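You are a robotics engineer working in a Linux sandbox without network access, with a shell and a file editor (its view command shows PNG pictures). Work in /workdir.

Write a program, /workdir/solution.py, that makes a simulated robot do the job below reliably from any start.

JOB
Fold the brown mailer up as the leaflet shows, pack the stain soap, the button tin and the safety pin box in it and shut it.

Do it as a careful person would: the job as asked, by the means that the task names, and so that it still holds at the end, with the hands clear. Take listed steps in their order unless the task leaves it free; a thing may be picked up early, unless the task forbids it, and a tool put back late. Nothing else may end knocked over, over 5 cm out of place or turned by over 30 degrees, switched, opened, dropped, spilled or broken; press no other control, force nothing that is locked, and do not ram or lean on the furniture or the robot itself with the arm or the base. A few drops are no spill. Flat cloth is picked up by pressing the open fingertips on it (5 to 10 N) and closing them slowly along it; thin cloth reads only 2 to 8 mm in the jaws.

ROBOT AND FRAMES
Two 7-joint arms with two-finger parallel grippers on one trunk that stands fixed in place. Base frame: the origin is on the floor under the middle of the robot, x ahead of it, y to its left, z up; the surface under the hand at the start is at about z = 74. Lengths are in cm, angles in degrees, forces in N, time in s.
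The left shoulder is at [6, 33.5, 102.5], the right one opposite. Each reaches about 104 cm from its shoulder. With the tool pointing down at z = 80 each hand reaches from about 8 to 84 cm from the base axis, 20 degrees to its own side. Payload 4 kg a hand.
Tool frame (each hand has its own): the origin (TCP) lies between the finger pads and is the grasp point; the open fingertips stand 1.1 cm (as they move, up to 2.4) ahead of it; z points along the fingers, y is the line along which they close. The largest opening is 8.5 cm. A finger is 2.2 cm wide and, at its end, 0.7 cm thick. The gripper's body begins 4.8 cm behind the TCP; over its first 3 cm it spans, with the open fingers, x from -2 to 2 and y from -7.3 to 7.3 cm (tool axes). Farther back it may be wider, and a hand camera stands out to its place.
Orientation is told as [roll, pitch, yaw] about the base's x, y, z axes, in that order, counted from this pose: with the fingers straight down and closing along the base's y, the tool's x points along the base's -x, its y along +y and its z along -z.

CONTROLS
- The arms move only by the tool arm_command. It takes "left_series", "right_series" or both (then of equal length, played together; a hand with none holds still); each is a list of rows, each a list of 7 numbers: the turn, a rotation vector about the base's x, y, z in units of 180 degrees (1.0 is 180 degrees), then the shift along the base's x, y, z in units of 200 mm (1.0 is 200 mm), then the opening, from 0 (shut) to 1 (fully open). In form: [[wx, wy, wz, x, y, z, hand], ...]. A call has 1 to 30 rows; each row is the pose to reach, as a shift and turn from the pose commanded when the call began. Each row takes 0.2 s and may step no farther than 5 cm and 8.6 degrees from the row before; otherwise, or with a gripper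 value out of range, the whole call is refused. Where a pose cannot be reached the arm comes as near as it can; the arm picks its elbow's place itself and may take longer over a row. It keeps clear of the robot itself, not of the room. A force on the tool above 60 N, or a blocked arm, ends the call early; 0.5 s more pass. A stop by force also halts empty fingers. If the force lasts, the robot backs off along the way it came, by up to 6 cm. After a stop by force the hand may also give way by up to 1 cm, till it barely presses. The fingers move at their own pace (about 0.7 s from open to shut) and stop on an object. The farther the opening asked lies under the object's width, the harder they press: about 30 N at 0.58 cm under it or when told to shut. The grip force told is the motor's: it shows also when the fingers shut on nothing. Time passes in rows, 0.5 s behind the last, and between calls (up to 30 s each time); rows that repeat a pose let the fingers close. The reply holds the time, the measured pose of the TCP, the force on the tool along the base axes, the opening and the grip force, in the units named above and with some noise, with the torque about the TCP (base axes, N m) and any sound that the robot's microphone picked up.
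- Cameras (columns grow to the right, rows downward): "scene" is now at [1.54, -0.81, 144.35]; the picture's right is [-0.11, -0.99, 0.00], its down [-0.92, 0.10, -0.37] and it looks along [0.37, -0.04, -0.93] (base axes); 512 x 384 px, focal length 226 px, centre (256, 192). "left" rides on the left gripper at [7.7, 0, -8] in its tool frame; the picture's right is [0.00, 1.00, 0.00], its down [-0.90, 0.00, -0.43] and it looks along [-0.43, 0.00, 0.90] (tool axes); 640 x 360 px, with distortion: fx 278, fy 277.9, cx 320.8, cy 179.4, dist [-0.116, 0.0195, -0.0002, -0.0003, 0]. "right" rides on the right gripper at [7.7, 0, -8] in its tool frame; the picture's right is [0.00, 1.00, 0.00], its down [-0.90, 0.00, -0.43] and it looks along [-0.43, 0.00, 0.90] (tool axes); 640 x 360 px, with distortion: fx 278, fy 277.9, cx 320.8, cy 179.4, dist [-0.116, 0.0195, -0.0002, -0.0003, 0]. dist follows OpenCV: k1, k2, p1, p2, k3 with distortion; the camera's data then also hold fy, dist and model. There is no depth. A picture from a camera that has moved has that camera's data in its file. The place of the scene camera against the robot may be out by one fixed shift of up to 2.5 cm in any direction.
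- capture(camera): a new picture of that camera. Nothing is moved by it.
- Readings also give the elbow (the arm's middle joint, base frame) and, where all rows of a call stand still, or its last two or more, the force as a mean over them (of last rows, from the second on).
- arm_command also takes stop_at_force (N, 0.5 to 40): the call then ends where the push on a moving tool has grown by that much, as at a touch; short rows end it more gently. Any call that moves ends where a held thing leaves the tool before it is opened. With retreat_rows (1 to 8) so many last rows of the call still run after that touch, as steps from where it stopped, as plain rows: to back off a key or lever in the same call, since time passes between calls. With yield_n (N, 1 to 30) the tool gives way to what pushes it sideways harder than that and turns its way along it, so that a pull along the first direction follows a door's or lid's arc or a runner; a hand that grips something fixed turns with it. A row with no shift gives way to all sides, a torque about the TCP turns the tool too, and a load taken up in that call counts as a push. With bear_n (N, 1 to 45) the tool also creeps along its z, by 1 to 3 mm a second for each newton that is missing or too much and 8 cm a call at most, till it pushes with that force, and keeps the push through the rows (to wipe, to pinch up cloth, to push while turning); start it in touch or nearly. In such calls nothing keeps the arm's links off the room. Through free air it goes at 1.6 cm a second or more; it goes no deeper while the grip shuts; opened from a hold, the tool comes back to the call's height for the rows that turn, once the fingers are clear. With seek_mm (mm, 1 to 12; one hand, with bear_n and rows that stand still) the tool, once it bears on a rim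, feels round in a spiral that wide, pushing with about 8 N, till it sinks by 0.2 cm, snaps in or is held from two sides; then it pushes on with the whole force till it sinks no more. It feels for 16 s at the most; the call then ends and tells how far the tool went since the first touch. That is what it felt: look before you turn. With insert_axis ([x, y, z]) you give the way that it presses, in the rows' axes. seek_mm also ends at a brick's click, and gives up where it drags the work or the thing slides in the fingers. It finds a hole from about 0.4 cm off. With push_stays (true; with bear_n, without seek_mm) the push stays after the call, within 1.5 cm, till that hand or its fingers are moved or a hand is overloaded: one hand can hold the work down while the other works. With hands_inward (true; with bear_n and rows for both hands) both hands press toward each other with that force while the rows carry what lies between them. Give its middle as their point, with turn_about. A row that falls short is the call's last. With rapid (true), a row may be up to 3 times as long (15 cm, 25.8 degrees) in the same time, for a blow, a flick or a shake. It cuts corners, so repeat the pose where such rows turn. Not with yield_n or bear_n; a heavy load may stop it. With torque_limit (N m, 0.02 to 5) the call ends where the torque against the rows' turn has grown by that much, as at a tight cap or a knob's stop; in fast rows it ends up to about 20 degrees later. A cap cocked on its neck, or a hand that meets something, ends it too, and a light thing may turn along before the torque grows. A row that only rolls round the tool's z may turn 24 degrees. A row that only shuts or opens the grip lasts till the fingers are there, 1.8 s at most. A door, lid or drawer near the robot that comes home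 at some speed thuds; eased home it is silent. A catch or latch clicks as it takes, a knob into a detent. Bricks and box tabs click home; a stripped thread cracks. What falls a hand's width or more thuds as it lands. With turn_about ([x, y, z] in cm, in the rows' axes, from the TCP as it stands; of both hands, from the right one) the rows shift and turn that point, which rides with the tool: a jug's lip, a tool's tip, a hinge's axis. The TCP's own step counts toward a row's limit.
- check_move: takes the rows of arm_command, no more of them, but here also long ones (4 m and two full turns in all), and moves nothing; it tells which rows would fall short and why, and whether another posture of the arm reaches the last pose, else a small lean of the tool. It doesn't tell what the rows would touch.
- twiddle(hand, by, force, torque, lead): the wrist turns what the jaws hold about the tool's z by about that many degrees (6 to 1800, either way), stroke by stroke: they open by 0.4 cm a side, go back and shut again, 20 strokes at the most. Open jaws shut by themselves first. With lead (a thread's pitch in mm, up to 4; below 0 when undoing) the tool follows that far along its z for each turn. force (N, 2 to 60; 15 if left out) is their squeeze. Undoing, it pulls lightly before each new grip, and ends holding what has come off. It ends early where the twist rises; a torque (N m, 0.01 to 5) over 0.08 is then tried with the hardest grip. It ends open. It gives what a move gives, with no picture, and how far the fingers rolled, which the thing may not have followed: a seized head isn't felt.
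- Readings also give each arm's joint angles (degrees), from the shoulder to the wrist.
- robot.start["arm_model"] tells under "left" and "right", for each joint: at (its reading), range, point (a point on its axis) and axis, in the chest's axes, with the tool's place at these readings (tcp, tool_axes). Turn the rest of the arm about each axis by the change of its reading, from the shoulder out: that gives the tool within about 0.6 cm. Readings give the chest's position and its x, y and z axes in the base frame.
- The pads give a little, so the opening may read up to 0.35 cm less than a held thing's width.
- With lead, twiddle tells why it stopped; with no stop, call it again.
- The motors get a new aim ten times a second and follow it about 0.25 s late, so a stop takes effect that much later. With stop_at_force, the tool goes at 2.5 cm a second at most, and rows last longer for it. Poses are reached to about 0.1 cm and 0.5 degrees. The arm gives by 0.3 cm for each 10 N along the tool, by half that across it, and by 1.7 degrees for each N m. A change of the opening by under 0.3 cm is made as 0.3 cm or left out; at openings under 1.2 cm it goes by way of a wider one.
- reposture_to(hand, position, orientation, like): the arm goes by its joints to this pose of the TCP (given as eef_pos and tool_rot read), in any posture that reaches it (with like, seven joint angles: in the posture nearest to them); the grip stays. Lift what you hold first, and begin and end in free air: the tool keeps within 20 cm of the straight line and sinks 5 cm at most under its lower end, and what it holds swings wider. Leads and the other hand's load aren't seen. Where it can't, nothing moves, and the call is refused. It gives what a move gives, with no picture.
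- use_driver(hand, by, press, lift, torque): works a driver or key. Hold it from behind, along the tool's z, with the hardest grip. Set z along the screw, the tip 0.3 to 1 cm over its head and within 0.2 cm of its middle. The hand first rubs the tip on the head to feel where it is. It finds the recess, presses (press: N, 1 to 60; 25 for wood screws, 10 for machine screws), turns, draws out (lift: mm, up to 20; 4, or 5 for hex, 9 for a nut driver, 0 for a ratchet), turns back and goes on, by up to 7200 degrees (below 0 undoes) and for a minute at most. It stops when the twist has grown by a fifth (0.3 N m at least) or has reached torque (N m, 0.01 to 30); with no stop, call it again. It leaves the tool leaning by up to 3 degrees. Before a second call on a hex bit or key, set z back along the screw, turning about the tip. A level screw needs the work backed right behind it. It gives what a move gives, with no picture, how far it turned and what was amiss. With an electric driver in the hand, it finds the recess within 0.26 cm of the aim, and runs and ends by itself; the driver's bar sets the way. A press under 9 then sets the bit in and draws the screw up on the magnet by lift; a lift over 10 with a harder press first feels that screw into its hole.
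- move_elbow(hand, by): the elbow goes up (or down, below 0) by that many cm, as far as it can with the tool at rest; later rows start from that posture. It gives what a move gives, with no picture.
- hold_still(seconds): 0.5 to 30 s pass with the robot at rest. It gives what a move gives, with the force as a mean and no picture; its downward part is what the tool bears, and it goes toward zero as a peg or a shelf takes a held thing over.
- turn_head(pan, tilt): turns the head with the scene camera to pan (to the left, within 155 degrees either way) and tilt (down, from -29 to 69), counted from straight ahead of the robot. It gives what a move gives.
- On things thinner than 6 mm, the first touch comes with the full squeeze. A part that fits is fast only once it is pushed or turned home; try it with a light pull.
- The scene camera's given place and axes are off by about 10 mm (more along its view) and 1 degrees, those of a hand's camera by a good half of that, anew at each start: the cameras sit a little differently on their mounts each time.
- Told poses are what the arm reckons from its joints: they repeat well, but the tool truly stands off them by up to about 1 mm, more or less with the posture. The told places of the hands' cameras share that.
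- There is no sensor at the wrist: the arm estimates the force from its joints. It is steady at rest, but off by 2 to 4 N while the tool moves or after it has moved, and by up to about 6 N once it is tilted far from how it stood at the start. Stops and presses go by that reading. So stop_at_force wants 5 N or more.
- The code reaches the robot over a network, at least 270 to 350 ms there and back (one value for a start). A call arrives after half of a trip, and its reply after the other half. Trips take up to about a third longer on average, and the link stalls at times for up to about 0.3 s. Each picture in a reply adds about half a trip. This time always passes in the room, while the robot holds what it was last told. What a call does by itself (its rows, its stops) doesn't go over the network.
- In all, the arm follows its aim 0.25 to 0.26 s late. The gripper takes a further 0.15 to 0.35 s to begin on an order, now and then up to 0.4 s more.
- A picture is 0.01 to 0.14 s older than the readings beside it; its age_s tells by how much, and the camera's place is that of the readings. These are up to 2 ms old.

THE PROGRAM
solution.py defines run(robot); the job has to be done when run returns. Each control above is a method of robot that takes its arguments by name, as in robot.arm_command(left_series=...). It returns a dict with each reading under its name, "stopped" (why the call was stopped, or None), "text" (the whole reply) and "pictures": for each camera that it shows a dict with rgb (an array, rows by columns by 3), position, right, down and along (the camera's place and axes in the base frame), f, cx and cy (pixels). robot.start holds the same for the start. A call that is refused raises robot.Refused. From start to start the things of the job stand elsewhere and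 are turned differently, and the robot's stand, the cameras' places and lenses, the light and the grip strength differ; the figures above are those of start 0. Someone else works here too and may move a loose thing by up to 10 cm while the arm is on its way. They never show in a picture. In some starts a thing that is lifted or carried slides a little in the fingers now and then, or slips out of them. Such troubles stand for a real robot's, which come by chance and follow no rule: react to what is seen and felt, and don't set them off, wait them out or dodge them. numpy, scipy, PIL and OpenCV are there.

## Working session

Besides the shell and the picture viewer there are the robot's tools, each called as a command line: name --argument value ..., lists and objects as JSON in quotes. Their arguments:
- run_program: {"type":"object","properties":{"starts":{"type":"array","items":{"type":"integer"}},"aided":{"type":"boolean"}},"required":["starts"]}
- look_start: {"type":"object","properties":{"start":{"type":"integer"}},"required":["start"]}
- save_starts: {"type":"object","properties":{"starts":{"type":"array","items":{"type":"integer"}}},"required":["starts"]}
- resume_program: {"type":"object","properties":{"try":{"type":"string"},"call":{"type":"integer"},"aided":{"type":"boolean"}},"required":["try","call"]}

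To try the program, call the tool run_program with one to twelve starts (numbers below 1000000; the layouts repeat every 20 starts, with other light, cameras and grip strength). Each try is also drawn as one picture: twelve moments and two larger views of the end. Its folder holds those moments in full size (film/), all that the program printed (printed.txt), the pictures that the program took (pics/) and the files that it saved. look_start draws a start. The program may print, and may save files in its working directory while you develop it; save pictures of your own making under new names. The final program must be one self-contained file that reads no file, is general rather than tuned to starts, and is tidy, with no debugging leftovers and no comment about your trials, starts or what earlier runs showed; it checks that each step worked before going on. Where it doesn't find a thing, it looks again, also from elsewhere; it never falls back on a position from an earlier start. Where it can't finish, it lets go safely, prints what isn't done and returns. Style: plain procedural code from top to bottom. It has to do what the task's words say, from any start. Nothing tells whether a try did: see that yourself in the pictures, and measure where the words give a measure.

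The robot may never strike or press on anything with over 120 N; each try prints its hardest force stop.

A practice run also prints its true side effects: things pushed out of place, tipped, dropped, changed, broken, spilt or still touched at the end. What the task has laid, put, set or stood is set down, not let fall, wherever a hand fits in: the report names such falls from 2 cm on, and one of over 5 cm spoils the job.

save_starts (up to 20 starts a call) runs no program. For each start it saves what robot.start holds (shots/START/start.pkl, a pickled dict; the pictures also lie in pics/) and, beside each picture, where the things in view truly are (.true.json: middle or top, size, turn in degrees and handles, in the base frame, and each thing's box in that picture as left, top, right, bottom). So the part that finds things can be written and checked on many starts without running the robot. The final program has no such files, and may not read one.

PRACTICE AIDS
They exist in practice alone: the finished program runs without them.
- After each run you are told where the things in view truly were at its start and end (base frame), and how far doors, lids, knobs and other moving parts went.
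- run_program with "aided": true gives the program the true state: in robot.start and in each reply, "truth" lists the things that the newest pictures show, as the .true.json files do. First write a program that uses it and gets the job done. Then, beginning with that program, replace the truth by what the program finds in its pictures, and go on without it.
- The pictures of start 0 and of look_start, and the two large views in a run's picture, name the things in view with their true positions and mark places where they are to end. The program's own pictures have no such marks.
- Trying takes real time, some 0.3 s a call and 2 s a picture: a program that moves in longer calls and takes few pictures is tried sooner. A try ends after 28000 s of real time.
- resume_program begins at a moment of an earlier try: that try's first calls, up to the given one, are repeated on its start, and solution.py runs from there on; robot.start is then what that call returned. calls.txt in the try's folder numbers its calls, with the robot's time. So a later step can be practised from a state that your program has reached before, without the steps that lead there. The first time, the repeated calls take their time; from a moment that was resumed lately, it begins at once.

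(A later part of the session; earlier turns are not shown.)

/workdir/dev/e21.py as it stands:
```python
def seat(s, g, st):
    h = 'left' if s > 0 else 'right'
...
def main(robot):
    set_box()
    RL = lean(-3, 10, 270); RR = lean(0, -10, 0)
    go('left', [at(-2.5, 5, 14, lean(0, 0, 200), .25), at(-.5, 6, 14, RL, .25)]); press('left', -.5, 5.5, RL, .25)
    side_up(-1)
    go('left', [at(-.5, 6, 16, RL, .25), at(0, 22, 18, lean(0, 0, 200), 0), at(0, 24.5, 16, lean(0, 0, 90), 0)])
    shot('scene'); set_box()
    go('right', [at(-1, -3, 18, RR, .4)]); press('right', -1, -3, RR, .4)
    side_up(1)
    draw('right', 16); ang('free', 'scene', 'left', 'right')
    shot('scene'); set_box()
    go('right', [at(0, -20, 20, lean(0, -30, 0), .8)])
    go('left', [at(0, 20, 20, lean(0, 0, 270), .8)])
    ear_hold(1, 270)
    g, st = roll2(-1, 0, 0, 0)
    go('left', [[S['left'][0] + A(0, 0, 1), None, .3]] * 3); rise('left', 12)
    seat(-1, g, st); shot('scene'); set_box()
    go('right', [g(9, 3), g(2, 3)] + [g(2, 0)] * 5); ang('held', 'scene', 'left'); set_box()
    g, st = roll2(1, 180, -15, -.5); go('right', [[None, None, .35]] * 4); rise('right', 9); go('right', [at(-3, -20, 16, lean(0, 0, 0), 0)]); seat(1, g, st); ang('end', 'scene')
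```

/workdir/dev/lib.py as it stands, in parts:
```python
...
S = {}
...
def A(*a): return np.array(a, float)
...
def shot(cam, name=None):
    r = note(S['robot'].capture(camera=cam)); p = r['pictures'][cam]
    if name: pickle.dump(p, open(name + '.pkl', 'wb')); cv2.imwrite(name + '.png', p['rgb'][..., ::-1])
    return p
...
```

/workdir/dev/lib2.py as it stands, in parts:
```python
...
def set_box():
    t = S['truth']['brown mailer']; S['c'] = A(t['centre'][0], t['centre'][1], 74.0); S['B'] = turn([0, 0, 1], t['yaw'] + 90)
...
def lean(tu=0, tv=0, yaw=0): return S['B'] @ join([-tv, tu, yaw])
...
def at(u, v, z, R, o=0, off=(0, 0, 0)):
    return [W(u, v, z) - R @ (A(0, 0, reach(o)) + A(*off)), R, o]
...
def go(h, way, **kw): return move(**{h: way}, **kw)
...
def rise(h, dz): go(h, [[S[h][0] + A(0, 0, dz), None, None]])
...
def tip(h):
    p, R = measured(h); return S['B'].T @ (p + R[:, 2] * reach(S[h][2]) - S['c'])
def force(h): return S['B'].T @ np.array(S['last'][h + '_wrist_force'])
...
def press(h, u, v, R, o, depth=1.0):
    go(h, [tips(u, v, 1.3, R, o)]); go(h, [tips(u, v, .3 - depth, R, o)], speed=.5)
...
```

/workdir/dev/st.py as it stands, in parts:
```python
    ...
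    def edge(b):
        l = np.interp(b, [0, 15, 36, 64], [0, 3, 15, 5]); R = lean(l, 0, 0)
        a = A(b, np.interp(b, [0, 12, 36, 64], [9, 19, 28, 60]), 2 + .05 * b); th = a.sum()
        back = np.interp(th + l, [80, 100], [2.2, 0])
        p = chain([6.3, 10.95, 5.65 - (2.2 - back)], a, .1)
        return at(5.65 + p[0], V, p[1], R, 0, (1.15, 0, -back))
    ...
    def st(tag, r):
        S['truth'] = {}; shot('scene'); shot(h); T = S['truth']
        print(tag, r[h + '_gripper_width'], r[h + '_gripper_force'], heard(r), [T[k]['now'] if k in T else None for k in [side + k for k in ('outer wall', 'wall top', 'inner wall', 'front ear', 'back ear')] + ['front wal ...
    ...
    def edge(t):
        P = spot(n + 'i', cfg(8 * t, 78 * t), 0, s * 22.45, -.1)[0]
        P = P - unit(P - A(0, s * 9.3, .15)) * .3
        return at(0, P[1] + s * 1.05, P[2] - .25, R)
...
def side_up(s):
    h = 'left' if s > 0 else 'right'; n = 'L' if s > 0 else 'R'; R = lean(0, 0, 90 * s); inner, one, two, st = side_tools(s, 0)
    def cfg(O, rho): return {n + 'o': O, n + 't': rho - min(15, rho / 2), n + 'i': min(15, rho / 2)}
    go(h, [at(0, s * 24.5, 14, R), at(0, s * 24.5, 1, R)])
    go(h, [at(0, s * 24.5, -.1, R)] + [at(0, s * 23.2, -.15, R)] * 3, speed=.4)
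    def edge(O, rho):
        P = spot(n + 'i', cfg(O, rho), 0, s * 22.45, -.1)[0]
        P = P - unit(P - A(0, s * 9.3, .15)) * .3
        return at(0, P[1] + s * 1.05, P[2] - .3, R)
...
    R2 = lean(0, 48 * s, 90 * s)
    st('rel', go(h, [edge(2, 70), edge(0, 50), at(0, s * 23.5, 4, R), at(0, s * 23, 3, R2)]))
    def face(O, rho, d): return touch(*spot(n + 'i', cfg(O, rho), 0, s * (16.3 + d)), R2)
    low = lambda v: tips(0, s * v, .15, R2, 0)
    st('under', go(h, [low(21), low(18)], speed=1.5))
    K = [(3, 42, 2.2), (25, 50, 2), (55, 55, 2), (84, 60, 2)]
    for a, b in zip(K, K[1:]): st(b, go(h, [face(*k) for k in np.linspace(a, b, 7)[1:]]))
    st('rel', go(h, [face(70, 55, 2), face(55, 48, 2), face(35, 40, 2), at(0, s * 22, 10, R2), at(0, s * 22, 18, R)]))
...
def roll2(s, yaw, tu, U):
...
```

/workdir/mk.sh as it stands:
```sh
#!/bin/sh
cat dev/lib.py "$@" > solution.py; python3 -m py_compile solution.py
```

resume_program --try "021_start15" --call 94 --aided true

```text
start 15: the program ran to its end; ended at 457 s after 200 calls; force stops 0; side effects: kit box right side is still touched; kit box right inner is still touched; picture: runs/039_start15/film.png
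truly, at the start (base frame, cm): brown mailer middle [37.6, 12.8, 74.1], turned -92.0 degrees; stain soap middle [50.4, -28.5, 75.7], turned -97.0 degrees; brown mailer inside top [38.0, 12.8, 74.3], turned -92.0 degrees; button tin middle [41.5, -26.8, 75.7], turned -101.0 degrees; safety pin box middle [58.7, -30.2, 75.7], turned -106.0 degrees; brown mailer back wall middle [46.4, 12.6, 74.1], turned to -0.0 degrees (shut 90.0, open 0.0); brown mailer right back ear middle [46.0, 1.1, 74.1], turned to 0.0 degrees (shut 90.0, open 0.0); brown mailer right outer wall middle [37.3, 0.3, 74.1], turned to -0.0 degrees (shut 90.0, open 0.0); brown mailer lid middle [55.1, 12.4, 74.1], turned to -0.0 degrees (shut 90.0, open 0.0); brown mailer right lid wing middle [54.8, 1.8, 74.1], turned to 0.0 degrees (shut 90.0, open 0.0); goods board middle [50.4, -28.5, 74.4], turned -101.0 degrees; brown mailer right wall top middle [37.2, -3.2, 74.1], turned to 0.0 degrees (shut 90.0, open 0.0); brown mailer right inner wall middle [37.1, -6.6, 74.1], turned to 0.0 degrees (shut 90.0, open 0.0); brown mailer left back ear middle [46.6, 24.1, 74.1], turned to 0.0 degrees (shut 90.0, open 0.0); brown mailer front wall middle [28.8, 13.1, 74.1], turned to 0.0 degrees (shut 90.0, open 0.0); brown mailer right front ear middle [28.6, 1.6, 74.1], turned to -0.0 degrees (shut 90.0, open 0.0)
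truly, at the end (base frame, cm): brown mailer middle [43.4, 14.1, 74.2], turned -90.0 degrees; stain soap middle [50.4, -28.5, 75.7], turned -97.0 degrees; brown mailer inside top [43.8, 14.1, 74.3], turned -90.0 degrees; button tin middle [41.5, -26.8, 75.7], turned -101.0 degrees; safety pin box middle [58.7, -30.2, 75.7], turned -106.0 degrees; brown mailer right inner wall middle [43.5, 5.4, 77.5], turned to 98.9 degrees (shut 90.0, open 0.0); brown mailer right outer wall middle [43.5, 4.7, 77.3], turned to 89.7 degrees (shut 90.0, open 0.0); brown mailer right wall top middle [43.5, 5.1, 80.5], turned to 81.5 degrees (shut 90.0, open 0.0); brown mailer right front ear middle [40.2, 5.1, 77.3], turned to 89.5 degrees (shut 90.0, open 0.0); brown mailer right back ear middle [46.7, 5.1, 77.3], turned to 89.5 degrees (shut 90.0, open 0.0); brown mailer left front ear middle [40.1, 23.6, 77.3], turned to 78.3 degrees (shut 90.0, open 0.0); brown mailer left lid wing middle [50.0, 24.6, 85.9], turned to -0.5 degrees (shut 90.0, open 0.0); brown mailer left back ear middle [46.8, 23.8, 77.3], turned to 73.6 degrees (shut 90.0, open 0.0); brown mailer right lid wing middle [50.0, 3.5, 85.9], turned to 0.0 degrees (shut 90.0, open 0.0); brown mailer front wall middle [37.7, 14.1, 77.3], turned to 87.8 degrees (shut 90.0, open 0.0); brown mailer back wall middle [49.2, 14.1, 77.3], turned to 87.7 degrees (shut 90.0, open 0.0)
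truly, parts that move: brown mailer back wall turns from 90 (shut) to 0 (open) degrees: -0 at the start, -0 to 89 on the way, 87.7 at the end; brown mailer right back ear turns from 90 (shut) to 0 (open) degrees: 0 at the start, 0 to 90.8 on the way, 89.5 at the end; brown mailer right outer wall turns from 90 (shut) to 0 (open) degrees: -0 at the start, -0 to 90.4 on the way, 89.7 at the end; brown mailer lid turns from 90 (shut) to 0 (open) degrees: -0 at the start, -5.7 to -0 on the way, -4.6 at the end; brown mailer right lid wing turns from 90 (shut) to 0 (open) degrees: 0 at the start, 0 to 0 on the way, 0 at the end; brown mailer right wall top turns from 90 (shut) to 0 (open) degrees: 0 at the start, 0 to 98.9 on the way, 81.5 at the end; brown mailer right inner wall turns from 90 (shut) to 0 (open) degrees: 0 at the start, 0 to 110 on the way, 98.9 at the end; brown mailer left back ear turns from 90 (shut) to 0 (open) degrees: 0 at the start, 0 to 82.5 on the way, 73.6 at the end
 -8.19  1.15] [ 1. -2.  2.]
1.6 1.95 11.4 [] [89.3, 78.2, 91.0, 89.4, 89.4, 87.0, None] [ 0.03 -8.73  1.26] [ 2. -1.  1.]
0.85 1.09 7.4 [] [89.9, 69.4, 109.2, 89.5, 89.5, None, None] [ 0.03 -9.02  1.38] [ 2. -2. -1.]
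shut 0.92 27.0 [] [90.0, 70.1, 110.0, 89.6, 89.6, None, None] [ 0.02 -9.05  1.36] [ 2. -1. -1.]
open 3.0 0.0 [] [89.7, 77.4, 101.8, 89.5, 89.5, 88.0, 88.4] [ 0.   -7.92  1.39] [ 1. -1. -1.]
press 0.0 25.6 ['heard: click, click'] [90.4, 79.6, 99.6, 90.1, 90.1, 85.9, 86.7] [-1.01 -8.85  6.59] [-1. -4. 18.]
up 0.0 25.4 [] [89.6, 79.7, 99.6, 89.5, 89.5, 87.3, 87.3] [-1.02 -8.89  8.99] [ 2. -1. -2.]
held: F=88 B=88 LID=-5 T=-1 Lfe=78 Lw=-1 Rfe=90 Rbe=90 Ro=90 Rt=82 Ri=99 box[0.3 0.1 0.2] y-90.0 tilt0 | L[ 0.08  8.65 18.12] F[ 1. -1.  1.] R[-0.04 -8.93  2.03] F[ 2.  1. -2.]
by 7.03 0.0 [] [0.0, 7.6, -1.3, 78.4, None, 87.5, 87.6] [-0.48 20.94  6.04] [ 0. -2.  1.]
50 7.03 0.0 [] [0.0, 7.6, -1.3, 78.4, 73.7, None, None] [-0.43 14.19  6.52] [-0. -0.  0.]
65 7.03 0.1 [] [0.0, 7.6, None, 78.4, 73.7, None, None] [-0.47 10.65  6.01] [-0. -0. -0.]
(75, 108, 4.5, 3.4) 5.45 0.0 [] [0.0, 7.6, None, 78.4, 73.7, None, None] [-0.52  8.15  5.04] [-0. -0.  0.]
(86, 115, 4.5, 3) 5.12 0.3 [] [0.0, 7.6, None, 83.6, 73.6, 87.6, None] [-0.48  7.35  4.25] [-0. -1. -0.]
(90, 128, 4.5, 2.5) 4.65 0.1 [] [0.0, 7.6, None, 85.9, 73.6, 87.6, None] [-0.51  7.25  3.33] [ 2. -2.  1.]
(90, 140, 4.5, 2.2) 3.93 0.2 [] [0.0, 7.6, None, 85.5, 73.6, 87.6, None] [-0.42  7.57  2.84] [-0. -1. -0.]
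(90, 160, 4.5, 2) 2.51 0.4 [] [0.0, 7.6, None, 86.1, 73.6, 87.6, None] [-0.53  8.17  2.32] [-1. -1.  0.]
low 3.23 0.1 [] [0.0, 7.6, None, 85.9, 73.6, 87.6, 87.7] [-0.49  7.84  1.07] [ 0. -0.  0.]
2.4 2.44 0.1 [] [0.0, 7.6, None, 85.5, 73.6, 87.7, 87.7] [-0.44  8.3   1.12] [-0. -3. -1.]
1.6 1.65 0.3 [] [0.0, 7.6, None, 86.5, 73.6, 87.7, 87.7] [-0.49  8.59  1.28] [ 1. -2. -2.]
0.85 0.89 0.2 [] [0.0, 7.6, -1.3, 86.6, 73.6, 87.7, None] [-0.45  8.97  1.38] [ 1. -3. -2.]
shut 0.26 28.8 [] [-0.0, 7.6, -1.3, 89.7, 73.6, 87.7, None] [-0.44  8.97  1.36] [ 0. -3. -2.]
open 3.0 0.1 [] [-0.0, 7.6, None, 86.2, 73.6, 87.8, 87.7] [-0.45  7.94  1.39] [-0. -1. -1.]
press 0.0 27.3 [] [0.0, 7.6, None, 78.4, 73.6, 87.8, None] [-0.94  8.87  5.57] [ 0. -2.  1.]
up 0.0 27.5 [] [None, None, None, 78.3, 73.6, 87.8, 87.7] [-1.    8.97  9.07] [ 2. -0. -2.]
end: F=88 B=88 Lfe=78 Lbe=74 Lw=-0 Rfe=90 Rbe=90 Ro=90 Rt=82 Ri=99 box[0.  0.  0.2] y-90.0 tilt0 | L[-1.    8.97  9.07] F[ 2. -0. -2.] R[-0.35 -9.06  2.03] F[ 0. -2. -2.]
```

```bash
cd /workdir && cat runs/039_start15/printed.txt | cut -c1-170
```

```text
(10, 18) 0.0 23.5 [] [5.6, 12.6, 12.1, 76.2, 77.6, 67.2, 65.2] [ -0.05 -22.7    3.9 ] [ 1. -6. -2.]
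(16, 28) 0.0 24.4 [] [9.7, 24.3, 14.7, 76.2, 77.6, 67.2, 65.2] [ -0.04 -21.37   6.04] [ 1. -4. -0.]
(13, 55) 0.0 23.7 [] [9.2, 48.2, 14.3, 76.2, 77.6, 67.2, 65.2] [ -0.03 -19.06   7.35] [ 2. -3. -0.]
(6, 88) 0.0 27.8 [] [4.4, 80.4, 11.9, 76.2, 77.6, 67.2, 65.2] [  0.   -16.27   7.08] [ 0. -3. -0.]
rel 0.0 27.1 [] [0.6, 40.6, 1.3, 76.2, None, 67.2, 65.2] [ -0.01 -23.05   3.07] [ 2.  1. -1.]
under 0.0 23.9 [] [6.1, 43.7, 1.7, 76.2, 77.6, 67.2, 65.2] [ -0.05 -17.31   0.89] [ 2. -1. -1.]
(25, 50, 2) 0.0 23.7 [] [17.3, 60.8, 3.9, 76.2, 77.6, 67.2, 65.2] [ -0.03 -16.76   4.56] [ 1. -0. -2.]
(55, 55, 2) 0.0 23.7 [] [45.4, 65.8, 4.9, 76.2, 77.6, 67.2, 65.2] [  0.   -13.11   7.2 ] [ 3. -3.  1.]
(84, 60, 2) 0.0 23.7 [] [80.9, 58.8, 3.6, 85.4, 85.0, 67.1, 64.4] [ 0.   -7.33  9.13] [ 2. -1.  1.]
rel 0.0 27.6 [] [None, None, 1.4, 76.3, None, 67.1, 64.4] [ -0.03 -21.98  18.05] [ 1. -1. -0.]
(10, 18) 0.0 24.5 [] [2.9, 15.9, 14.8, 78.3, None, 67.1, 63.5] [ 0.01 22.71  3.96] [2. 6. 1.]
(16, 28) 0.0 24.2 [] [8.4, 27.4, 14.8, 78.3, None, 67.1, 63.5] [ 0.02 21.37  6.1 ] [1. 2. 1.]
(13, 55) 0.0 27.0 [] [0.2, 7.9, -1.6, 78.3, 73.5, 67.1, 63.5] [-0.   19.02  7.28] [ 1. -0.  0.]
(6, 88) 0.0 27.5 [] [0.2, 7.9, -1.6, 78.3, 73.5, 67.1, 63.5] [-0.03 16.17  7.04] [-0. -1.  1.]
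rel 0.0 26.9 [] [0.2, 7.9, -1.6, 78.3, None, 67.1, 63.5] [ 0.04 23.01  3.22] [-2. -3.  5.]
under 0.0 23.7 [] [-0.1, 1.9, -2.0, 78.3, 73.5, 67.1, 63.5] [ 0.02 17.42  1.11] [2. 3. 6.]
(25, 50, 2) 0.0 27.2 [] [0.0, 7.3, -1.6, 78.3, 73.5, 67.1, 63.5] [-0.01 16.67  4.58] [ 1.  0. -2.]
(55, 55, 2) 0.0 27.4 [] [0.0, 7.3, -1.6, 78.3, 73.5, 67.1, 63.5] [-0.07 12.99  7.17] [ 1. -1. -1.]
(84, 60, 2) 0.0 27.4 [] [0.0, None, None, 78.3, 73.5, 67.1, 63.5] [-0.04  7.26  9.05] [ 1. -1. -2.]
rel 0.0 27.3 [] [0.0, None, None, 78.3, 73.5, 67.1, 63.5] [ 0.01 22.04 18.08] [ 1. -1.  1.]
free: F=67 B=64 LID=-3 T=-1 Rfe=76 Rbe=77 Ro=38 Rt=41 Ri=1 box[0.2 0.2 0.2] y-90.0 tilt0 | L[ 0.03 21.98 18.01] F[ 1. -1.  1.] R[-0.97 -5.84 15.15] F[ 2. -1. -2.]
touch: F=68 B=64 LID=-3 Lfe=78 Lbe=73 Lt=7 Li=-2 Rt=41 Ri=1 box[0.  0.  0.1] y-90.0 tilt0 | L[0.11 9.82 6.44] F[ 1. -0.  7.] R[ -0.04 -20.05  20.04] F[ 4. -0. -1.]
stop: F=88 B=89 LID=-6 Lfe=85 Lbe=82 Lt=7 Li=-2 Lw=-1 Ri=1 box[0.  0.  0.1] y-90.0 tilt0 | L[0.12 9.1  5.03] F[ 0. -2.  8.] R[ -0.04 -20.05  20.04] F[ 4. -0. -1.]
eased 2.44: F=85 B=86 LID=-6 Lfe=85 Lbe=82 Lt=7 Li=-2 Lw=-1 Ri=1 box[0.  0.  0.1] y-90.0 tilt0 | L[0.12 9.13 5.28] F[-1. -1.  5.] R[ -0.04 -20.05  20.04] F[ 5. -0. -1.]
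by 7.1 0.1 [] [30.0, 40.6, 1.2, None, None, 85.4, 85.8] [ -0.02 -20.91   6.07] [3. 1. 0.]
50 7.1 0.3 [] [56.7, 57.4, 3.6, 83.7, 83.9, None, None] [ -0.04 -14.23   6.57] [ 2. -1.  2.]
65 7.13 1.1 [] [78.0, 72.2, 6.2, 87.6, 87.7, None, None] [  0.02 -10.62   6.03] [ 3. -1. -0.]
(75, 108, 4.5, 3.4) 5.45 1.2 [] [87.7, 81.5, 8.4, 89.2, 89.2, None, None] [-0.03 -8.22  5.08] [ 4. -1.  2.]
(86, 115, 4.5, 3) 5.15 0.5 [] [90.2, 95.1, 10.1, 89.7, 89.7, None, None] [-0.02 -7.3   4.33] [ 3. -1. -0.]
(90, 128, 4.5, 2.5) 4.69 0.4 [] [90.3, 98.0, 23.3, 89.8, 89.8, None, None] [-0.03 -7.24  3.46] [0. 2. 3.]
(90, 140, 4.5, 2.2) 3.96 1.5 [] [90.3, 98.7, 36.5, 89.9, 89.9, None, 86.0] [ 0.07 -7.56  2.9 ] [ 1. -1.  1.]
(90, 160, 4.5, 2) 2.57 2.6 [] [90.3, 98.8, 58.4, 89.8, 89.8, None, 86.1] [-0.05 -8.23  2.35] [ 1. -1.  0.]
low 3.27 1.1 [] [90.3, 98.5, 56.9, 89.8, 89.8, 86.3, 86.3] [-0.02 -7.86  1.16] [ 2. -3.  2.]
2.4 2.61 6.8 [] [89.1, 93.9, 68.5, 89.4, 89.4, 86.5, None] [-0.04 -8.19  1.15] [ 1. -2.  2.]
1.6 1.95 11.4 [] [89.3, 78.2, 91.0, 89.4, 89.4, 87.0, None] [ 0.03 -8.73  1.26] [ 2. -1.  1.]
0.85 1.09 7.4 [] [89.9, 69.4, 109.2, 89.5, 89.5, None, None] [ 0.03 -9.02  1.38] [ 2. -2. -1.]
shut 0.92 27.0 [] [90.0, 70.1, 110.0, 89.6, 89.6, None, None] [ 0.02 -9.05  1.36] [ 2. -1. -1.]
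open 3.0 0.0 [] [89.7, 77.4, 101.8, 89.5, 89.5, 88.0, 88.4] [ 0.   -7.92  1.39] [ 1. -1. -1.]
press 0.0 25.6 ['heard: click, click'] [90.4, 79.6, 99.6, 90.1, 90.1, 85.9, 86.7] [-1.01 -8.85  6.59] [-1. -4. 18.]
up 0.0 25.4 [] [89.6, 79.7, 99.6, 89.5, 89.5, 87.3, 87.3] [-1.02 -8.89  8.99] [ 2. -1. -2.]
held: F=88 B=88 LID=-5 T=-1 Lfe=78 Lw=-1 Rfe=90 Rbe=90 Ro=90 Rt=82 Ri=99 box[0.3 0.1 0.2] y-90.0 tilt0 | L[ 0.08  8.65 18.12] F[ 1. -1.  1.] R[-0.04 -8.93  2.03] F[ 2.  1
by 7.03 0.0 [] [0.0, 7.6, -1.3, 78.4, None, 87.5, 87.6] [-0.48 20.94  6.04] [ 0. -2.  1.]
50 7.03 0.0 [] [0.0, 7.6, -1.3, 78.4, 73.7, None, None] [-0.43 14.19  6.52] [-0. -0.  0.]
65 7.03 0.1 [] [0.0, 7.6, None, 78.4, 73.7, None, None] [-0.47 10.65  6.01] [-0. -0. -0.]
(75, 108, 4.5, 3.4) 5.45 0.0 [] [0.0, 7.6, None, 78.4, 73.7, None, None] [-0.52  8.15  5.04] [-0. -0.  0.]
(86, 115, 4.5, 3) 5.12 0.3 [] [0.0, 7.6, None, 83.6, 73.6, 87.6, None] [-0.48  7.35  4.25] [-0. -1. -0.]
(90, 128, 4.5, 2.5) 4.65 0.1 [] [0.0, 7.6, None, 85.9, 73.6, 87.6, None] [-0.51  7.25  3.33] [ 2. -2.  1.]
(90, 140, 4.5, 2.2) 3.93 0.2 [] [0.0, 7.6, None, 85.5, 73.6, 87.6, None] [-0.42  7.57  2.84] [-0. -1. -0.]
(90, 160, 4.5, 2) 2.51 0.4 [] [0.0, 7.6, None, 86.1, 73.6, 87.6, None] [-0.53  8.17  2.32] [-1. -1.  0.]
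low 3.23 0.1 [] [0.0, 7.6, None, 85.9, 73.6, 87.6, 87.7] [-0.49  7.84  1.07] [ 0. -0.  0.]
2.4 2.44 0.1 [] [0.0, 7.6, None, 85.5, 73.6, 87.7, 87.7] [-0.44  8.3   1.12] [-0. -3. -1.]
1.6 1.65 0.3 [] [0.0, 7.6, None, 86.5, 73.6, 87.7, 87.7] [-0.49  8.59  1.28] [ 1. -2. -2.]
0.85 0.89 0.2 [] [0.0, 7.6, -1.3, 86.6, 73.6, 87.7, None] [-0.45  8.97  1.38] [ 1. -3. -2.]
shut 0.26 28.8 [] [-0.0, 7.6, -1.3, 89.7, 73.6, 87.7, None] [-0.44  8.97  1.36] [ 0. -3. -2.]
open 3.0 0.1 [] [-0.0, 7.6, None, 86.2, 73.6, 87.8, 87.7] [-0.45  7.94  1.39] [-0. -1. -1.]
press 0.0 27.3 [] [0.0, 7.6, None, 78.4, 73.6, 87.8, None] [-0.94  8.87  5.57] [ 0. -2.  1.]
up 0.0 27.5 [] [None, None, None, 78.3, 73.6, 87.8, 87.7] [-1.    8.97  9.07] [ 2. -0. -2.]
end: F=88 B=88 Lfe=78 Lbe=74 Lw=-0 Rfe=90 Rbe=90 Ro=90 Rt=82 Ri=99 box[0.  0.  0.2] y-90.0 tilt0 | L[-1.    8.97  9.07] F[ 2. -0. -2.] R[-0.35 -9.06  2.03] F[ 0. -2. -2.]
```

```bash
cd /workdir
python3 - <<'EOF'
s=open('dev/st.py').read()
s=s.replace("K = [(0, 0), (10, 18), (16, 28), (13, 55), (6, 88)]\n    for a, b in zip(K, K[1:]): st(b, go(h, [edge(*k) for k in np.linspace(a, b, 7)[1:]]))",
"""K = [(0, 0), (10, 16), (16, 28)]
    st('one', go(h, [edge(*k) for a, b in zip(K, K[1:]) for k in np.linspace(a, b, 7)[1:]]))
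    st('down', go(h, [edge(12, 18), edge(6, 10), at(0, s * 24.3, 1.5, R), at(0, s * 24.3, .15, R)], speed=1))
    def edge2(O, rho):
        g = edge(O, rho); return [g[0] - A(0, 0, .6), R, 0]
    K = [(1, 8), (10, 20), (15, 32), (12, 55), (6, 88)]
    st('two', go(h, [at(0, s * 23.2, .15, R)] * 2 + [edge2(*k) for a, b in zip(K, K[1:]) for k in np.linspace(a, b, 6)[1:]]))""")
open('dev/st.py','w').write(s)
s=open('dev/e21.py').read()
s=s.replace("""    R = S[h][1]; go(h, [at(-1, s * 8.9, 9, R, .35), at(-1, s * 8.9, 9, R, 0)] + [at(-1, s * 8.9, 8, R, 0)] * 3)
    st('press', go(h, [at(-1, s * 8.9, 5.6, R, 0)] * 3, speed=.5)); st('up', go(h, [at(-1, s * 8.9, 9, R, 0)]))""",
"""    R = lean(0, 0, 270 if s > 0 else -90); go(h, [g(9, 3), at(-1.5, s * 8.9, 9, R, 0)] + [at(-1.5, s * 8.9, 8, R, 0)] * 3)
    st('press', go(h, [at(-1.5, s * 8.9, 5.5, R, 0)] * 3, speed=.5)); st('up', go(h, [at(-1.5, s * 8.9, 9, R, 0)]))""")
s=s.replace("g, st = roll2(1, 180, -15, -.5); seat","g, st = roll2(1, 180, -15, -.5); go('right', [[None, None, .35]] * 4); rise('right', 9); go('right', [at(-3, -20, 16, lean(0, 0, 0), 0)]); seat")
open('dev/e21.py','w').write(s)
EOF
./mk.sh dev/lib2.py dev/st.py dev/e21.py
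```

```text
(no output)
```

resume_program --try "021_start15" --call 94 --aided true

```text
start 15: the program ran to its end; ended at 475 s after 198 calls; force stops 0; side effects: none; picture: runs/040_start15/film.png
truly, at the start (base frame, cm): brown mailer middle [37.6, 12.8, 74.1], turned -92.0 degrees; stain soap middle [50.4, -28.5, 75.7], turned -97.0 degrees; brown mailer inside top [38.0, 12.8, 74.3], turned -92.0 degrees; button tin middle [41.5, -26.8, 75.7], turned -101.0 degrees; safety pin box middle [58.7, -30.2, 75.7], turned -106.0 degrees; brown mailer back wall middle [46.4, 12.6, 74.1], turned to -0.0 degrees (shut 90.0, open 0.0); brown mailer right back ear middle [46.0, 1.1, 74.1], turned to 0.0 degrees (shut 90.0, open 0.0); brown mailer right outer wall middle [37.3, 0.3, 74.1], turned to -0.0 degrees (shut 90.0, open 0.0); brown mailer lid middle [55.1, 12.4, 74.1], turned to -0.0 degrees (shut 90.0, open 0.0); brown mailer right lid wing middle [54.8, 1.8, 74.1], turned to 0.0 degrees (shut 90.0, open 0.0); goods board middle [50.4, -28.5, 74.4], turned -101.0 degrees; brown mailer right wall top middle [37.2, -3.2, 74.1], turned to 0.0 degrees (shut 90.0, open 0.0); brown mailer right inner wall middle [37.1, -6.6, 74.1], turned to 0.0 degrees (shut 90.0, open 0.0); brown mailer left back ear middle [46.6, 24.1, 74.1], turned to 0.0 degrees (shut 90.0, open 0.0); brown mailer front wall middle [28.8, 13.1, 74.1], turned to 0.0 degrees (shut 90.0, open 0.0); brown mailer right front ear middle [28.6, 1.6, 74.1], turned to -0.0 degrees (shut 90.0, open 0.0)
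truly, at the end (base frame, cm): brown mailer middle [43.2, 14.0, 74.1], turned -89.0 degrees; stain soap middle [50.4, -28.5, 75.7], turned -97.0 degrees; brown mailer inside top [43.6, 14.0, 74.3], turned -89.0 degrees; button tin middle [41.5, -26.8, 75.7], turned -101.0 degrees; safety pin box middle [58.7, -30.2, 75.7], turned -106.0 degrees; brown mailer left lid wing middle [49.6, 24.6, 85.9], turned to -0.1 degrees (shut 90.0, open 0.0); brown mailer left front ear middle [39.8, 23.4, 77.2], turned to 78.8 degrees (shut 90.0, open 0.0); brown mailer left back ear middle [46.5, 23.8, 77.3], turned to 72.6 degrees (shut 90.0, open 0.0); brown mailer left outer wall middle [43.0, 26.5, 74.2], turned to 0.1 degrees (shut 90.0, open 0.0); brown mailer lid middle [49.7, 14.0, 85.9], turned to -4.0 degrees (shut 90.0, open 0.0); brown mailer front wall middle [37.5, 13.9, 77.3], turned to 88.6 degrees (shut 90.0, open 0.0); brown mailer left wall top middle [43.0, 30.0, 74.2], turned to -0.2 degrees (shut 90.0, open 0.0); brown mailer back wall middle [49.0, 14.0, 77.3], turned to 87.6 degrees (shut 90.0, open 0.0); brown mailer right lid wing middle [49.8, 3.5, 85.9], turned to 0.0 degrees (shut 90.0, open 0.0); brown mailer left inner wall middle [43.0, 33.4, 74.2], turned to 0.1 degrees (shut 90.0, open 0.0); brown mailer tuck flap middle [50.7, 14.1, 94.1], turned to -1.0 degrees (shut 90.0, open 0.0)
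truly, parts that move: brown mailer back wall turns from 90 (shut) to 0 (open) degrees: -0 at the start, -0 to 88.1 on the way, 87.6 at the end; brown mailer right back ear turns from 90 (shut) to 0 (open) degrees: 0 at the start, 0 to 91 on the way, 89.5 at the end; brown mailer right outer wall turns from 90 (shut) to 0 (open) degrees: -0 at the start, -0 to 90.5 on the way, 89.5 at the end; brown mailer lid turns from 90 (shut) to 0 (open) degrees: -0 at the start, -4.1 to -0 on the way, -4 at the end; brown mailer right lid wing turns from 90 (shut) to 0 (open) degrees: 0 at the start, 0 to 0 on the way, 0 at the end; brown mailer right wall top turns from 90 (shut) to 0 (open) degrees: 0 at the start, 0 to 98.4 on the way, 88.2 at the end; brown mailer right inner wall turns from 90 (shut) to 0 (open) degrees: 0 at the start, 0 to 109.7 on the way, 91.1 at the end; brown mailer left back ear turns from 90 (shut) to 0 (open) degrees: 0 at the start, 0 to 83.9 on the way, 72.6 at the end
89.4, 89.4, 88.9, None] [ 0.01 -8.24  1.12] [ 2. -0.  2.]
1.6 1.95 10.4 [] [89.1, 78.2, 91.3, 89.5, 89.4, 89.3, None] [-0.04 -8.6   1.26] [-0.  0.  0.]
0.85 1.06 7.6 [] [89.9, 71.4, 108.7, 89.6, 89.6, 89.4, None] [-0.   -9.05  1.36] [ 1. -1. -2.]
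shut 0.92 34.0 [] [89.7, 79.4, 101.0, 89.5, 89.5, 88.9, None] [-0.05 -9.05  1.36] [ 2.  0. -3.]
open 3.0 0.0 [] [89.6, 80.1, 99.2, 89.5, 89.5, 88.8, 86.6] [-0.01 -7.99  1.34] [ 2. -1. -1.]
press 0.0 23.9 ['heard: click, click'] [90.5, 86.8, 92.6, 90.1, 91.0, 88.5, 83.8] [-1.48 -8.78  6.59] [-1. -6. 19.]
up 0.0 25.4 [] [89.5, 88.5, 90.9, 89.5, 89.5, 88.5, 87.1] [-1.5  -8.88  8.93] [ 1. -1. -2.]
held: F=88 B=87 LID=-4 T=-1 Rfe=90 Rbe=90 Ro=90 Rt=89 Ri=92 box[0.  0.  0.2] y-90.0 tilt0 | L[-0.03  8.43 18.28] F[-1. -0.  1.] R[-0.07 -9.04  1.95] F[ 2. -2. -2.]
by 7.0 0.0 [] [0.3, -0.2, 0.1, None, None, 88.5, 87.4] [-0.46 20.96  6.26] [ 0. -2.  1.]
50 7.0 0.1 [] [0.3, -0.2, 0.1, 78.6, 73.8, None, None] [-0.46 14.27  6.73] [-0. -0. -1.]
65 7.0 0.1 [] [0.3, -0.2, None, 78.6, 73.8, None, None] [-0.49 10.63  6.19] [ 1. -2. -1.]
(75, 108, 4.5, 3.4) 5.41 0.1 [] [0.3, -0.2, None, 78.6, 73.8, None, None] [-0.47  8.24  5.28] [ 0. -1.  0.]
(86, 115, 4.5, 3) 5.41 0.2 [] [0.3, -0.2, None, 82.3, 73.6, 88.5, None] [-0.45  7.36  4.49] [ 0. -1. -1.]
(90, 128, 4.5, 2.5) 4.59 0.5 [] [0.3, -0.2, None, 85.9, 73.6, 88.5, None] [-0.44  7.3   3.53] [-0. -2.  0.]
(90, 140, 4.5, 2.2) 3.93 0.3 [] [0.3, -0.2, None, 85.8, 73.6, 88.5, None] [-0.49  7.58  3.07] [ 1. -0. -0.]
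(90, 160, 4.5, 2) 2.51 0.4 [] [0.3, -0.2, None, 85.9, 73.7, 88.5, None] [-0.42  8.23  2.53] [ 0. -2.  0.]
low 3.2 0.1 [] [0.2, -0.2, None, 85.8, 73.7, 88.6, None] [-0.48  7.91  1.34] [ 1. -1. -1.]
2.4 2.41 0.9 [] [0.2, -0.2, None, 86.4, 73.4, 88.6, None] [-0.49  8.24  1.26] [ 2. -1. -2.]
1.6 1.58 0.1 [] [0.2, -0.2, None, 85.5, 73.1, 88.6, None] [-0.43  8.73  1.48] [ 1. -2. -1.]
0.85 0.82 0.4 [] [0.2, -0.2, None, 86.6, 72.6, 88.6, None] [-0.45  9.01  1.57] [ 0. -2.  1.]
shut 0.33 29.0 [] [0.2, -0.2, None, 90.0, 72.6, 88.6, None] [-0.45  8.99  1.57] [ 1. -4.  0.]
open 3.0 0.2 [] [0.2, -0.2, None, 86.1, 72.6, 88.6, None] [-0.47  7.98  1.55] [-0.  0. -1.]
press 0.0 27.3 [] [0.1, -0.2, 0.1, 78.8, 72.6, 88.6, 87.6] [-1.46  8.97  5.7 ] [-1.  0.  2.]
up 0.0 27.4 [] [0.1, -0.2, 0.1, 78.8, 72.6, 88.6, 87.6] [-1.45  9.01  9.22] [-0. -0.  1.]
end: F=89 B=88 LID=-4 T=-1 Lfe=79 Lbe=73 box[ 0.  -0.2  0.1] y-89.0 tilt0 | L[-1.45  9.01  9.22] F[-0. -0.  1.] R[ -3.04 -19.93  15.97] F[ 1. -1. -0.]
```

```bash
cd /workdir && cat runs/040_start15/printed.txt | cut -c1-130 | head -36; tail -3 runs/040_start15/calls.txt
```

```text
one 0.0 24.2 [] [9.2, 24.5, 14.7, 76.2, 77.6, 67.2, 65.2] [ -0.02 -21.39   5.98] [ 0. -5.  1.]
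down 0.0 26.9 [] [0.3, 9.0, 0.8, 76.2, None, 67.2, 65.2] [ -0.06 -24.27   0.13] [ 0. -1.  1.]
two 0.0 23.8 [] [8.7, 77.2, 11.7, 76.2, 77.6, 67.2, 65.2] [ -0.06 -16.24   6.51] [ 1. -4. -2.]
rel 0.0 27.6 [] [0.6, 38.9, 1.2, 76.2, None, 67.2, 65.2] [  0.03 -23.06   3.  ] [ 1.  1. -0.]
under 0.0 27.4 [] [6.3, 42.5, 2.0, 76.2, 77.6, 67.2, 65.2] [ -0.04 -17.33   0.9 ] [ 2. -1. -1.]
(25, 50, 2) 0.0 23.6 [] [18.2, 58.5, 4.0, 76.2, 77.6, 67.2, 65.2] [ -0.02 -16.7    4.51] [ 2. -3. -2.]
(55, 55, 2) 0.0 24.3 [] [46.1, 64.0, 5.2, 76.2, 77.6, 67.2, 65.2] [ -0.04 -13.07   7.26] [ 2. -1. -2.]
(84, 60, 2) 0.0 24.2 [] [81.8, 56.5, 3.8, 85.8, 85.4, 67.1, 64.3] [-0.01 -7.37  9.11] [ 1. -3.  1.]
rel 0.0 27.0 [] [None, None, 1.4, 76.3, None, 67.1, 64.3] [ -0.03 -22.05  18.08] [ 2. -1. -1.]
one 0.0 26.7 [] [0.8, -0.8, -0.6, 78.3, None, 67.1, 63.6] [-0.01 21.19  5.99] [ 1. -0. -1.]
down 0.0 27.7 [] [0.8, -0.8, -0.6, 78.3, None, 67.1, 63.6] [-0.06 24.29  0.14] [ 1. -1.  2.]
two 0.0 27.0 [] [0.0, 0.7, 0.8, 78.3, 73.5, 67.1, 63.5] [ 0.02 16.21  6.5 ] [-0.  0. -0.]
rel 0.0 27.1 [] [0.0, 0.7, 0.8, 78.3, None, 67.1, 63.5] [ 0.   23.    3.15] [ 2. -2.  2.]
under 0.0 24.1 [] [0.0, -0.2, 0.2, 78.3, 73.5, 67.1, 63.5] [-0.02 17.43  1.09] [0. 3. 5.]
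(25, 50, 2) 0.0 26.7 [] [0.0, -0.2, 0.2, 78.3, 73.5, 67.1, 63.5] [-0.   16.76  4.54] [ 1. -0. -2.]
(55, 55, 2) 0.0 26.9 [] [0.0, -0.2, 0.2, 78.3, 73.5, 67.1, 63.5] [-0.   13.    7.19] [ 0. -1. -2.]
(84, 60, 2) 0.0 27.0 [] [0.0, -0.2, None, 78.3, 73.5, 67.1, 63.5] [-0.02  7.34  9.08] [ 0.  0. -1.]
rel 0.0 26.7 [] [0.0, None, None, 78.3, 73.5, 67.1, 63.5] [-0.01 22.07 18.06] [0. 0. 0.]
free: F=67 B=64 LID=-3 T=-1 Rfe=76 Rbe=77 Ro=38 Rt=39 Ri=1 box[0.1 0.2 0.1] y-90.0 tilt0 | L[-0.01 22.03 17.99] F[1. 1. 1.] R[-0.9
touch: F=68 B=63 LID=-3 Lfe=78 Lbe=73 Rt=39 Ri=1 box[0.  0.  0.1] y-90.0 tilt0 | L[0.06 9.89 6.45] F[-1. -0.  6.] R[ -0.09 -19.93 
stop: F=92 B=88 LID=-4 Lfe=87 Lbe=80 Ri=1 box[0.  0.  0.1] y-90.0 tilt0 | L[0.05 9.14 4.98] F[ 0. -2.  9.] R[ -0.09 -19.93  19.88]
eased 2.31: F=88 B=84 LID=-4 Lfe=87 Lbe=80 Ri=1 box[0.  0.  0.1] y-90.0 tilt0 | L[0.05 9.18 5.3 ] F[ 1. -0.  5.] R[ -0.09 -19.93  
by 7.1 0.1 [] [31.8, 39.0, 1.2, None, None, 88.1, 83.7] [ -0.08 -20.94   6.07] [ 2. -1.  0.]
50 7.1 0.1 [] [59.9, 52.7, 3.1, 86.2, 83.6, None, None] [ -0.   -14.24   6.49] [ 4. -2. -0.]
65 7.13 0.8 [] [81.1, 68.0, 6.0, 88.6, 87.9, None, None] [  0.01 -10.64   6.01] [ 4. -2. -1.]
(75, 108, 4.5, 3.4) 5.45 0.7 [] [90.0, 80.5, 7.7, 89.6, 89.6, None, None] [-0.05 -8.19  5.06] [1. 1. 2.]
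(86, 115, 4.5, 3) 5.15 1.2 [] [90.0, 90.8, 16.0, 89.6, 89.6, None, None] [-0.01 -7.28  4.3 ] [1. 0. 1.]
(90, 128, 4.5, 2.5) 4.69 1.4 [] [90.1, 94.1, 28.9, 89.7, 89.7, 88.8, None] [ 0.   -7.27  3.36] [3. 0. 2.]
(90, 140, 4.5, 2.2) 3.96 1.6 [] [90.1, 96.2, 39.3, 89.7, 89.7, 88.9, None] [-0.04 -7.6   2.9 ] [-0. -1.  4.]
(90, 160, 4.5, 2) 2.57 2.2 [] [90.0, 97.5, 59.7, 89.6, 89.6, 88.9, None] [-0.09 -8.32  2.3 ] [-0. -2.  1.]
low 3.23 2.6 [] [90.0, 98.4, 57.2, 89.6, 89.6, 88.9, 86.2] [ 0.01 -7.88  1.2 ] [ 1. -3.  4.]
2.4 2.61 4.2 [] [89.1, 93.4, 69.1, 89.4, 89.4, 88.9, None] [ 0.01 -8.24  1.12] [ 2. -0.  2.]
1.6 1.95 10.4 [] [89.1, 78.2, 91.3, 89.5, 89.4, 89.3, None] [-0.04 -8.6   1.26] [-0.  0.  0.]
0.85 1.06 7.6 [] [89.9, 71.4, 108.7, 89.6, 89.6, 89.4, None] [-0.   -9.05  1.36] [ 1. -1. -2.]
shut 0.92 34.0 [] [89.7, 79.4, 101.0, 89.5, 89.5, 88.9, None] [-0.05 -9.05  1.36] [ 2.  0. -3.]
open 3.0 0.0 [] [89.6, 80.1, 99.2, 89.5, 89.5, 88.8, 86.6] [-0.01 -7.99  1.34] [ 2. -1. -1.]
290 473.2 s capture
291 473.7 s capture
292 474.3 s capture
```

```bash
cd /workdir && cat > dev/e22.py <<'EOF'
def main(robot):
    set_box()
    RR = lean(0, -10, 0)
    go('right', [at(-1, -3, 18, RR, .4)]); press('right', -1, -3, RR, .4)
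    s = 1; h = 'left'; R = lean(0, 0, 90)
    go(h, [at(0, 24.5, 14, R), at(0, 24.5, 1, R)])
    shot('scene'); set_box()
    def rep(tag, r):
        S['truth'] = {}; shot(h); T = S['truth']
        print(tag, tip(h), force(h).round(1), force('right').round(1), [T[k]['now'] if k in T else None for k in ('left outer wall', 'left wall top', 'left inner wall')], T['brown mailer']['centre'])
    for z in (.4, .2, .1, 0, -.1, -.2): rep(z, go(h, [at(0, 24.5, z, R)] * 4))
    for v in np.arange(24.2, 22.75, -.1): rep(round(v, 2), go(h, [at(0, v, -.1, R)] * 4))
EOF
./mk.sh dev/lib2.py dev/st.py dev/e22.py
```

```text
(no output)
```

resume_program --try "021_start15" --call 94 --aided true

```text
start 15: the program ran to its end; ended at 229 s after 2 calls; force stops 1, the hardest at 60 N; side effects: none; picture: runs/041_start15/film.png
truly, at the start (base frame, cm): brown mailer middle [37.6, 12.8, 74.1], turned -92.0 degrees; stain soap middle [50.4, -28.5, 75.7], turned -97.0 degrees; brown mailer inside top [38.0, 12.8, 74.3], turned -92.0 degrees; button tin middle [41.5, -26.8, 75.7], turned -101.0 degrees; safety pin box middle [58.7, -30.2, 75.7], turned -106.0 degrees; brown mailer back wall middle [46.4, 12.6, 74.1], turned to -0.0 degrees (shut 90.0, open 0.0); brown mailer right back ear middle [46.0, 1.1, 74.1], turned to 0.0 degrees (shut 90.0, open 0.0); brown mailer right outer wall middle [37.3, 0.3, 74.1], turned to -0.0 degrees (shut 90.0, open 0.0); brown mailer lid middle [55.1, 12.4, 74.1], turned to -0.0 degrees (shut 90.0, open 0.0); brown mailer right lid wing middle [54.8, 1.8, 74.1], turned to 0.0 degrees (shut 90.0, open 0.0); goods board middle [50.4, -28.5, 74.4], turned -101.0 degrees; brown mailer right wall top middle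 [37.2, -3.2, 74.1], turned to 0.0 degrees (shut 90.0, open 0.0); brown mailer right inner wall middle [37.1, -6.6, 74.1], turned to 0.0 degrees (shut 90.0, open 0.0); brown mailer left back ear middle [46.6, 24.1, 74.1], turned to 0.0 degrees (shut 90.0, open 0.0); brown mailer front wall middle [28.8, 13.1, 74.1], turned to 0.0 degrees (shut 90.0, open 0.0); brown mailer right front ear middle [28.6, 1.6, 74.1], turned to -0.0 degrees (shut 90.0, open 0.0)
truly, at the end (base frame, cm): brown mailer middle [42.9, 13.3, 74.1], turned -89.0 degrees; stain soap middle [50.4, -28.5, 75.7], turned -97.0 degrees; brown mailer inside top [43.3, 13.3, 74.3], turned -89.0 degrees; button tin middle [41.5, -26.8, 75.7], turned -101.0 degrees; safety pin box middle [58.7, -30.2, 75.7], turned -106.0 degrees; brown mailer front wall middle [36.1, 13.2, 77.0], turned to 67.2 degrees (shut 90.0, open 0.0); brown mailer left front ear middle [38.3, 22.7, 77.9], turned to 78.6 degrees (shut 90.0, open 0.0); brown mailer lid middle [53.8, 13.4, 84.7], turned to -3.3 degrees (shut 90.0, open 0.0); brown mailer left back ear middle [47.6, 23.0, 77.9], turned to 73.8 degrees (shut 90.0, open 0.0); brown mailer right lid wing middle [53.9, 2.9, 84.7], turned to 0.0 degrees (shut 90.0, open 0.0); brown mailer back wall middle [49.9, 13.3, 77.0], turned to 65.2 degrees (shut 90.0, open 0.0); brown mailer right back ear middle [47.7, 3.8, 77.9], turned to 77.6 degrees (shut 90.0, open 0.0); brown mailer right front ear middle [38.5, 3.6, 77.9], turned to 76.2 degrees (shut 90.0, open 0.0); brown mailer tuck flap middle [57.8, 13.4, 92.0], turned to -1.2 degrees (shut 90.0, open 0.0); brown mailer left lid wing middle [53.7, 23.9, 84.7], turned to 0.0 degrees (shut 90.0, open 0.0); brown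 mailer left outer wall middle [42.8, 25.8, 74.2], turned to 0.0 degrees (shut 90.0, open 0.0)
truly, parts that move: brown mailer back wall turns from 90 (shut) to 0 (open) degrees: -0 at the start, -0 to 65.2 on the way, 65.2 at the end; brown mailer right back ear turns from 90 (shut) to 0 (open) degrees: 0 at the start, 0 to 77.6 on the way, 77.6 at the end; brown mailer right outer wall turns from 90 (shut) to 0 (open) degrees: -0 at the start, -0 to 0.1 on the way, 0.1 at the end; brown mailer lid turns from 90 (shut) to 0 (open) degrees: -0 at the start, -3.3 to -0 on the way, -3.3 at the end; brown mailer right lid wing turns from 90 (shut) to 0 (open) degrees: 0 at the start, 0 to 0 on the way, 0 at the end; brown mailer right wall top turns from 90 (shut) to 0 (open) degrees: 0 at the start, 0 to 0 on the way, -0 at the end; brown mailer right inner wall turns from 90 (shut) to 0 (open) degrees: 0 at the start, 0 to 0 on the way, -0 at the end; brown mailer left back ear turns from 90 (shut) to 0 (open) degrees: 0 at the start, 0 to 73.8 on the way, 73.8 at the end
SHORT right 1.4 1.8 [11.9, 49.3, -64.7, 80.3, 41.1, 67.1, 103.2] []
STOP stopped in row 3 (right hand): the force on the tool passed its limit at 60 N (the readings are from after the stop); the commanded pose is now the measured one
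```

```bash
cd /workdir && python3 - <<'EOF'
s=open('dev/e22.py').read()
s=s.replace("    RR = lean(0, -10, 0)\n","    RR = lean(0, -10, 0)\n    go('left', [at(-2.5, 5, 16, lean(0, 0, 200), .25), at(0, 22, 18, lean(0, 0, 200), 0), at(0, 24.5, 16, lean(0, 0, 90), 0)])\n")
open('dev/e22.py','w').write(s)
EOF
./mk.sh dev/lib2.py dev/st.py dev/e22.py
```

```text
(no output)
```

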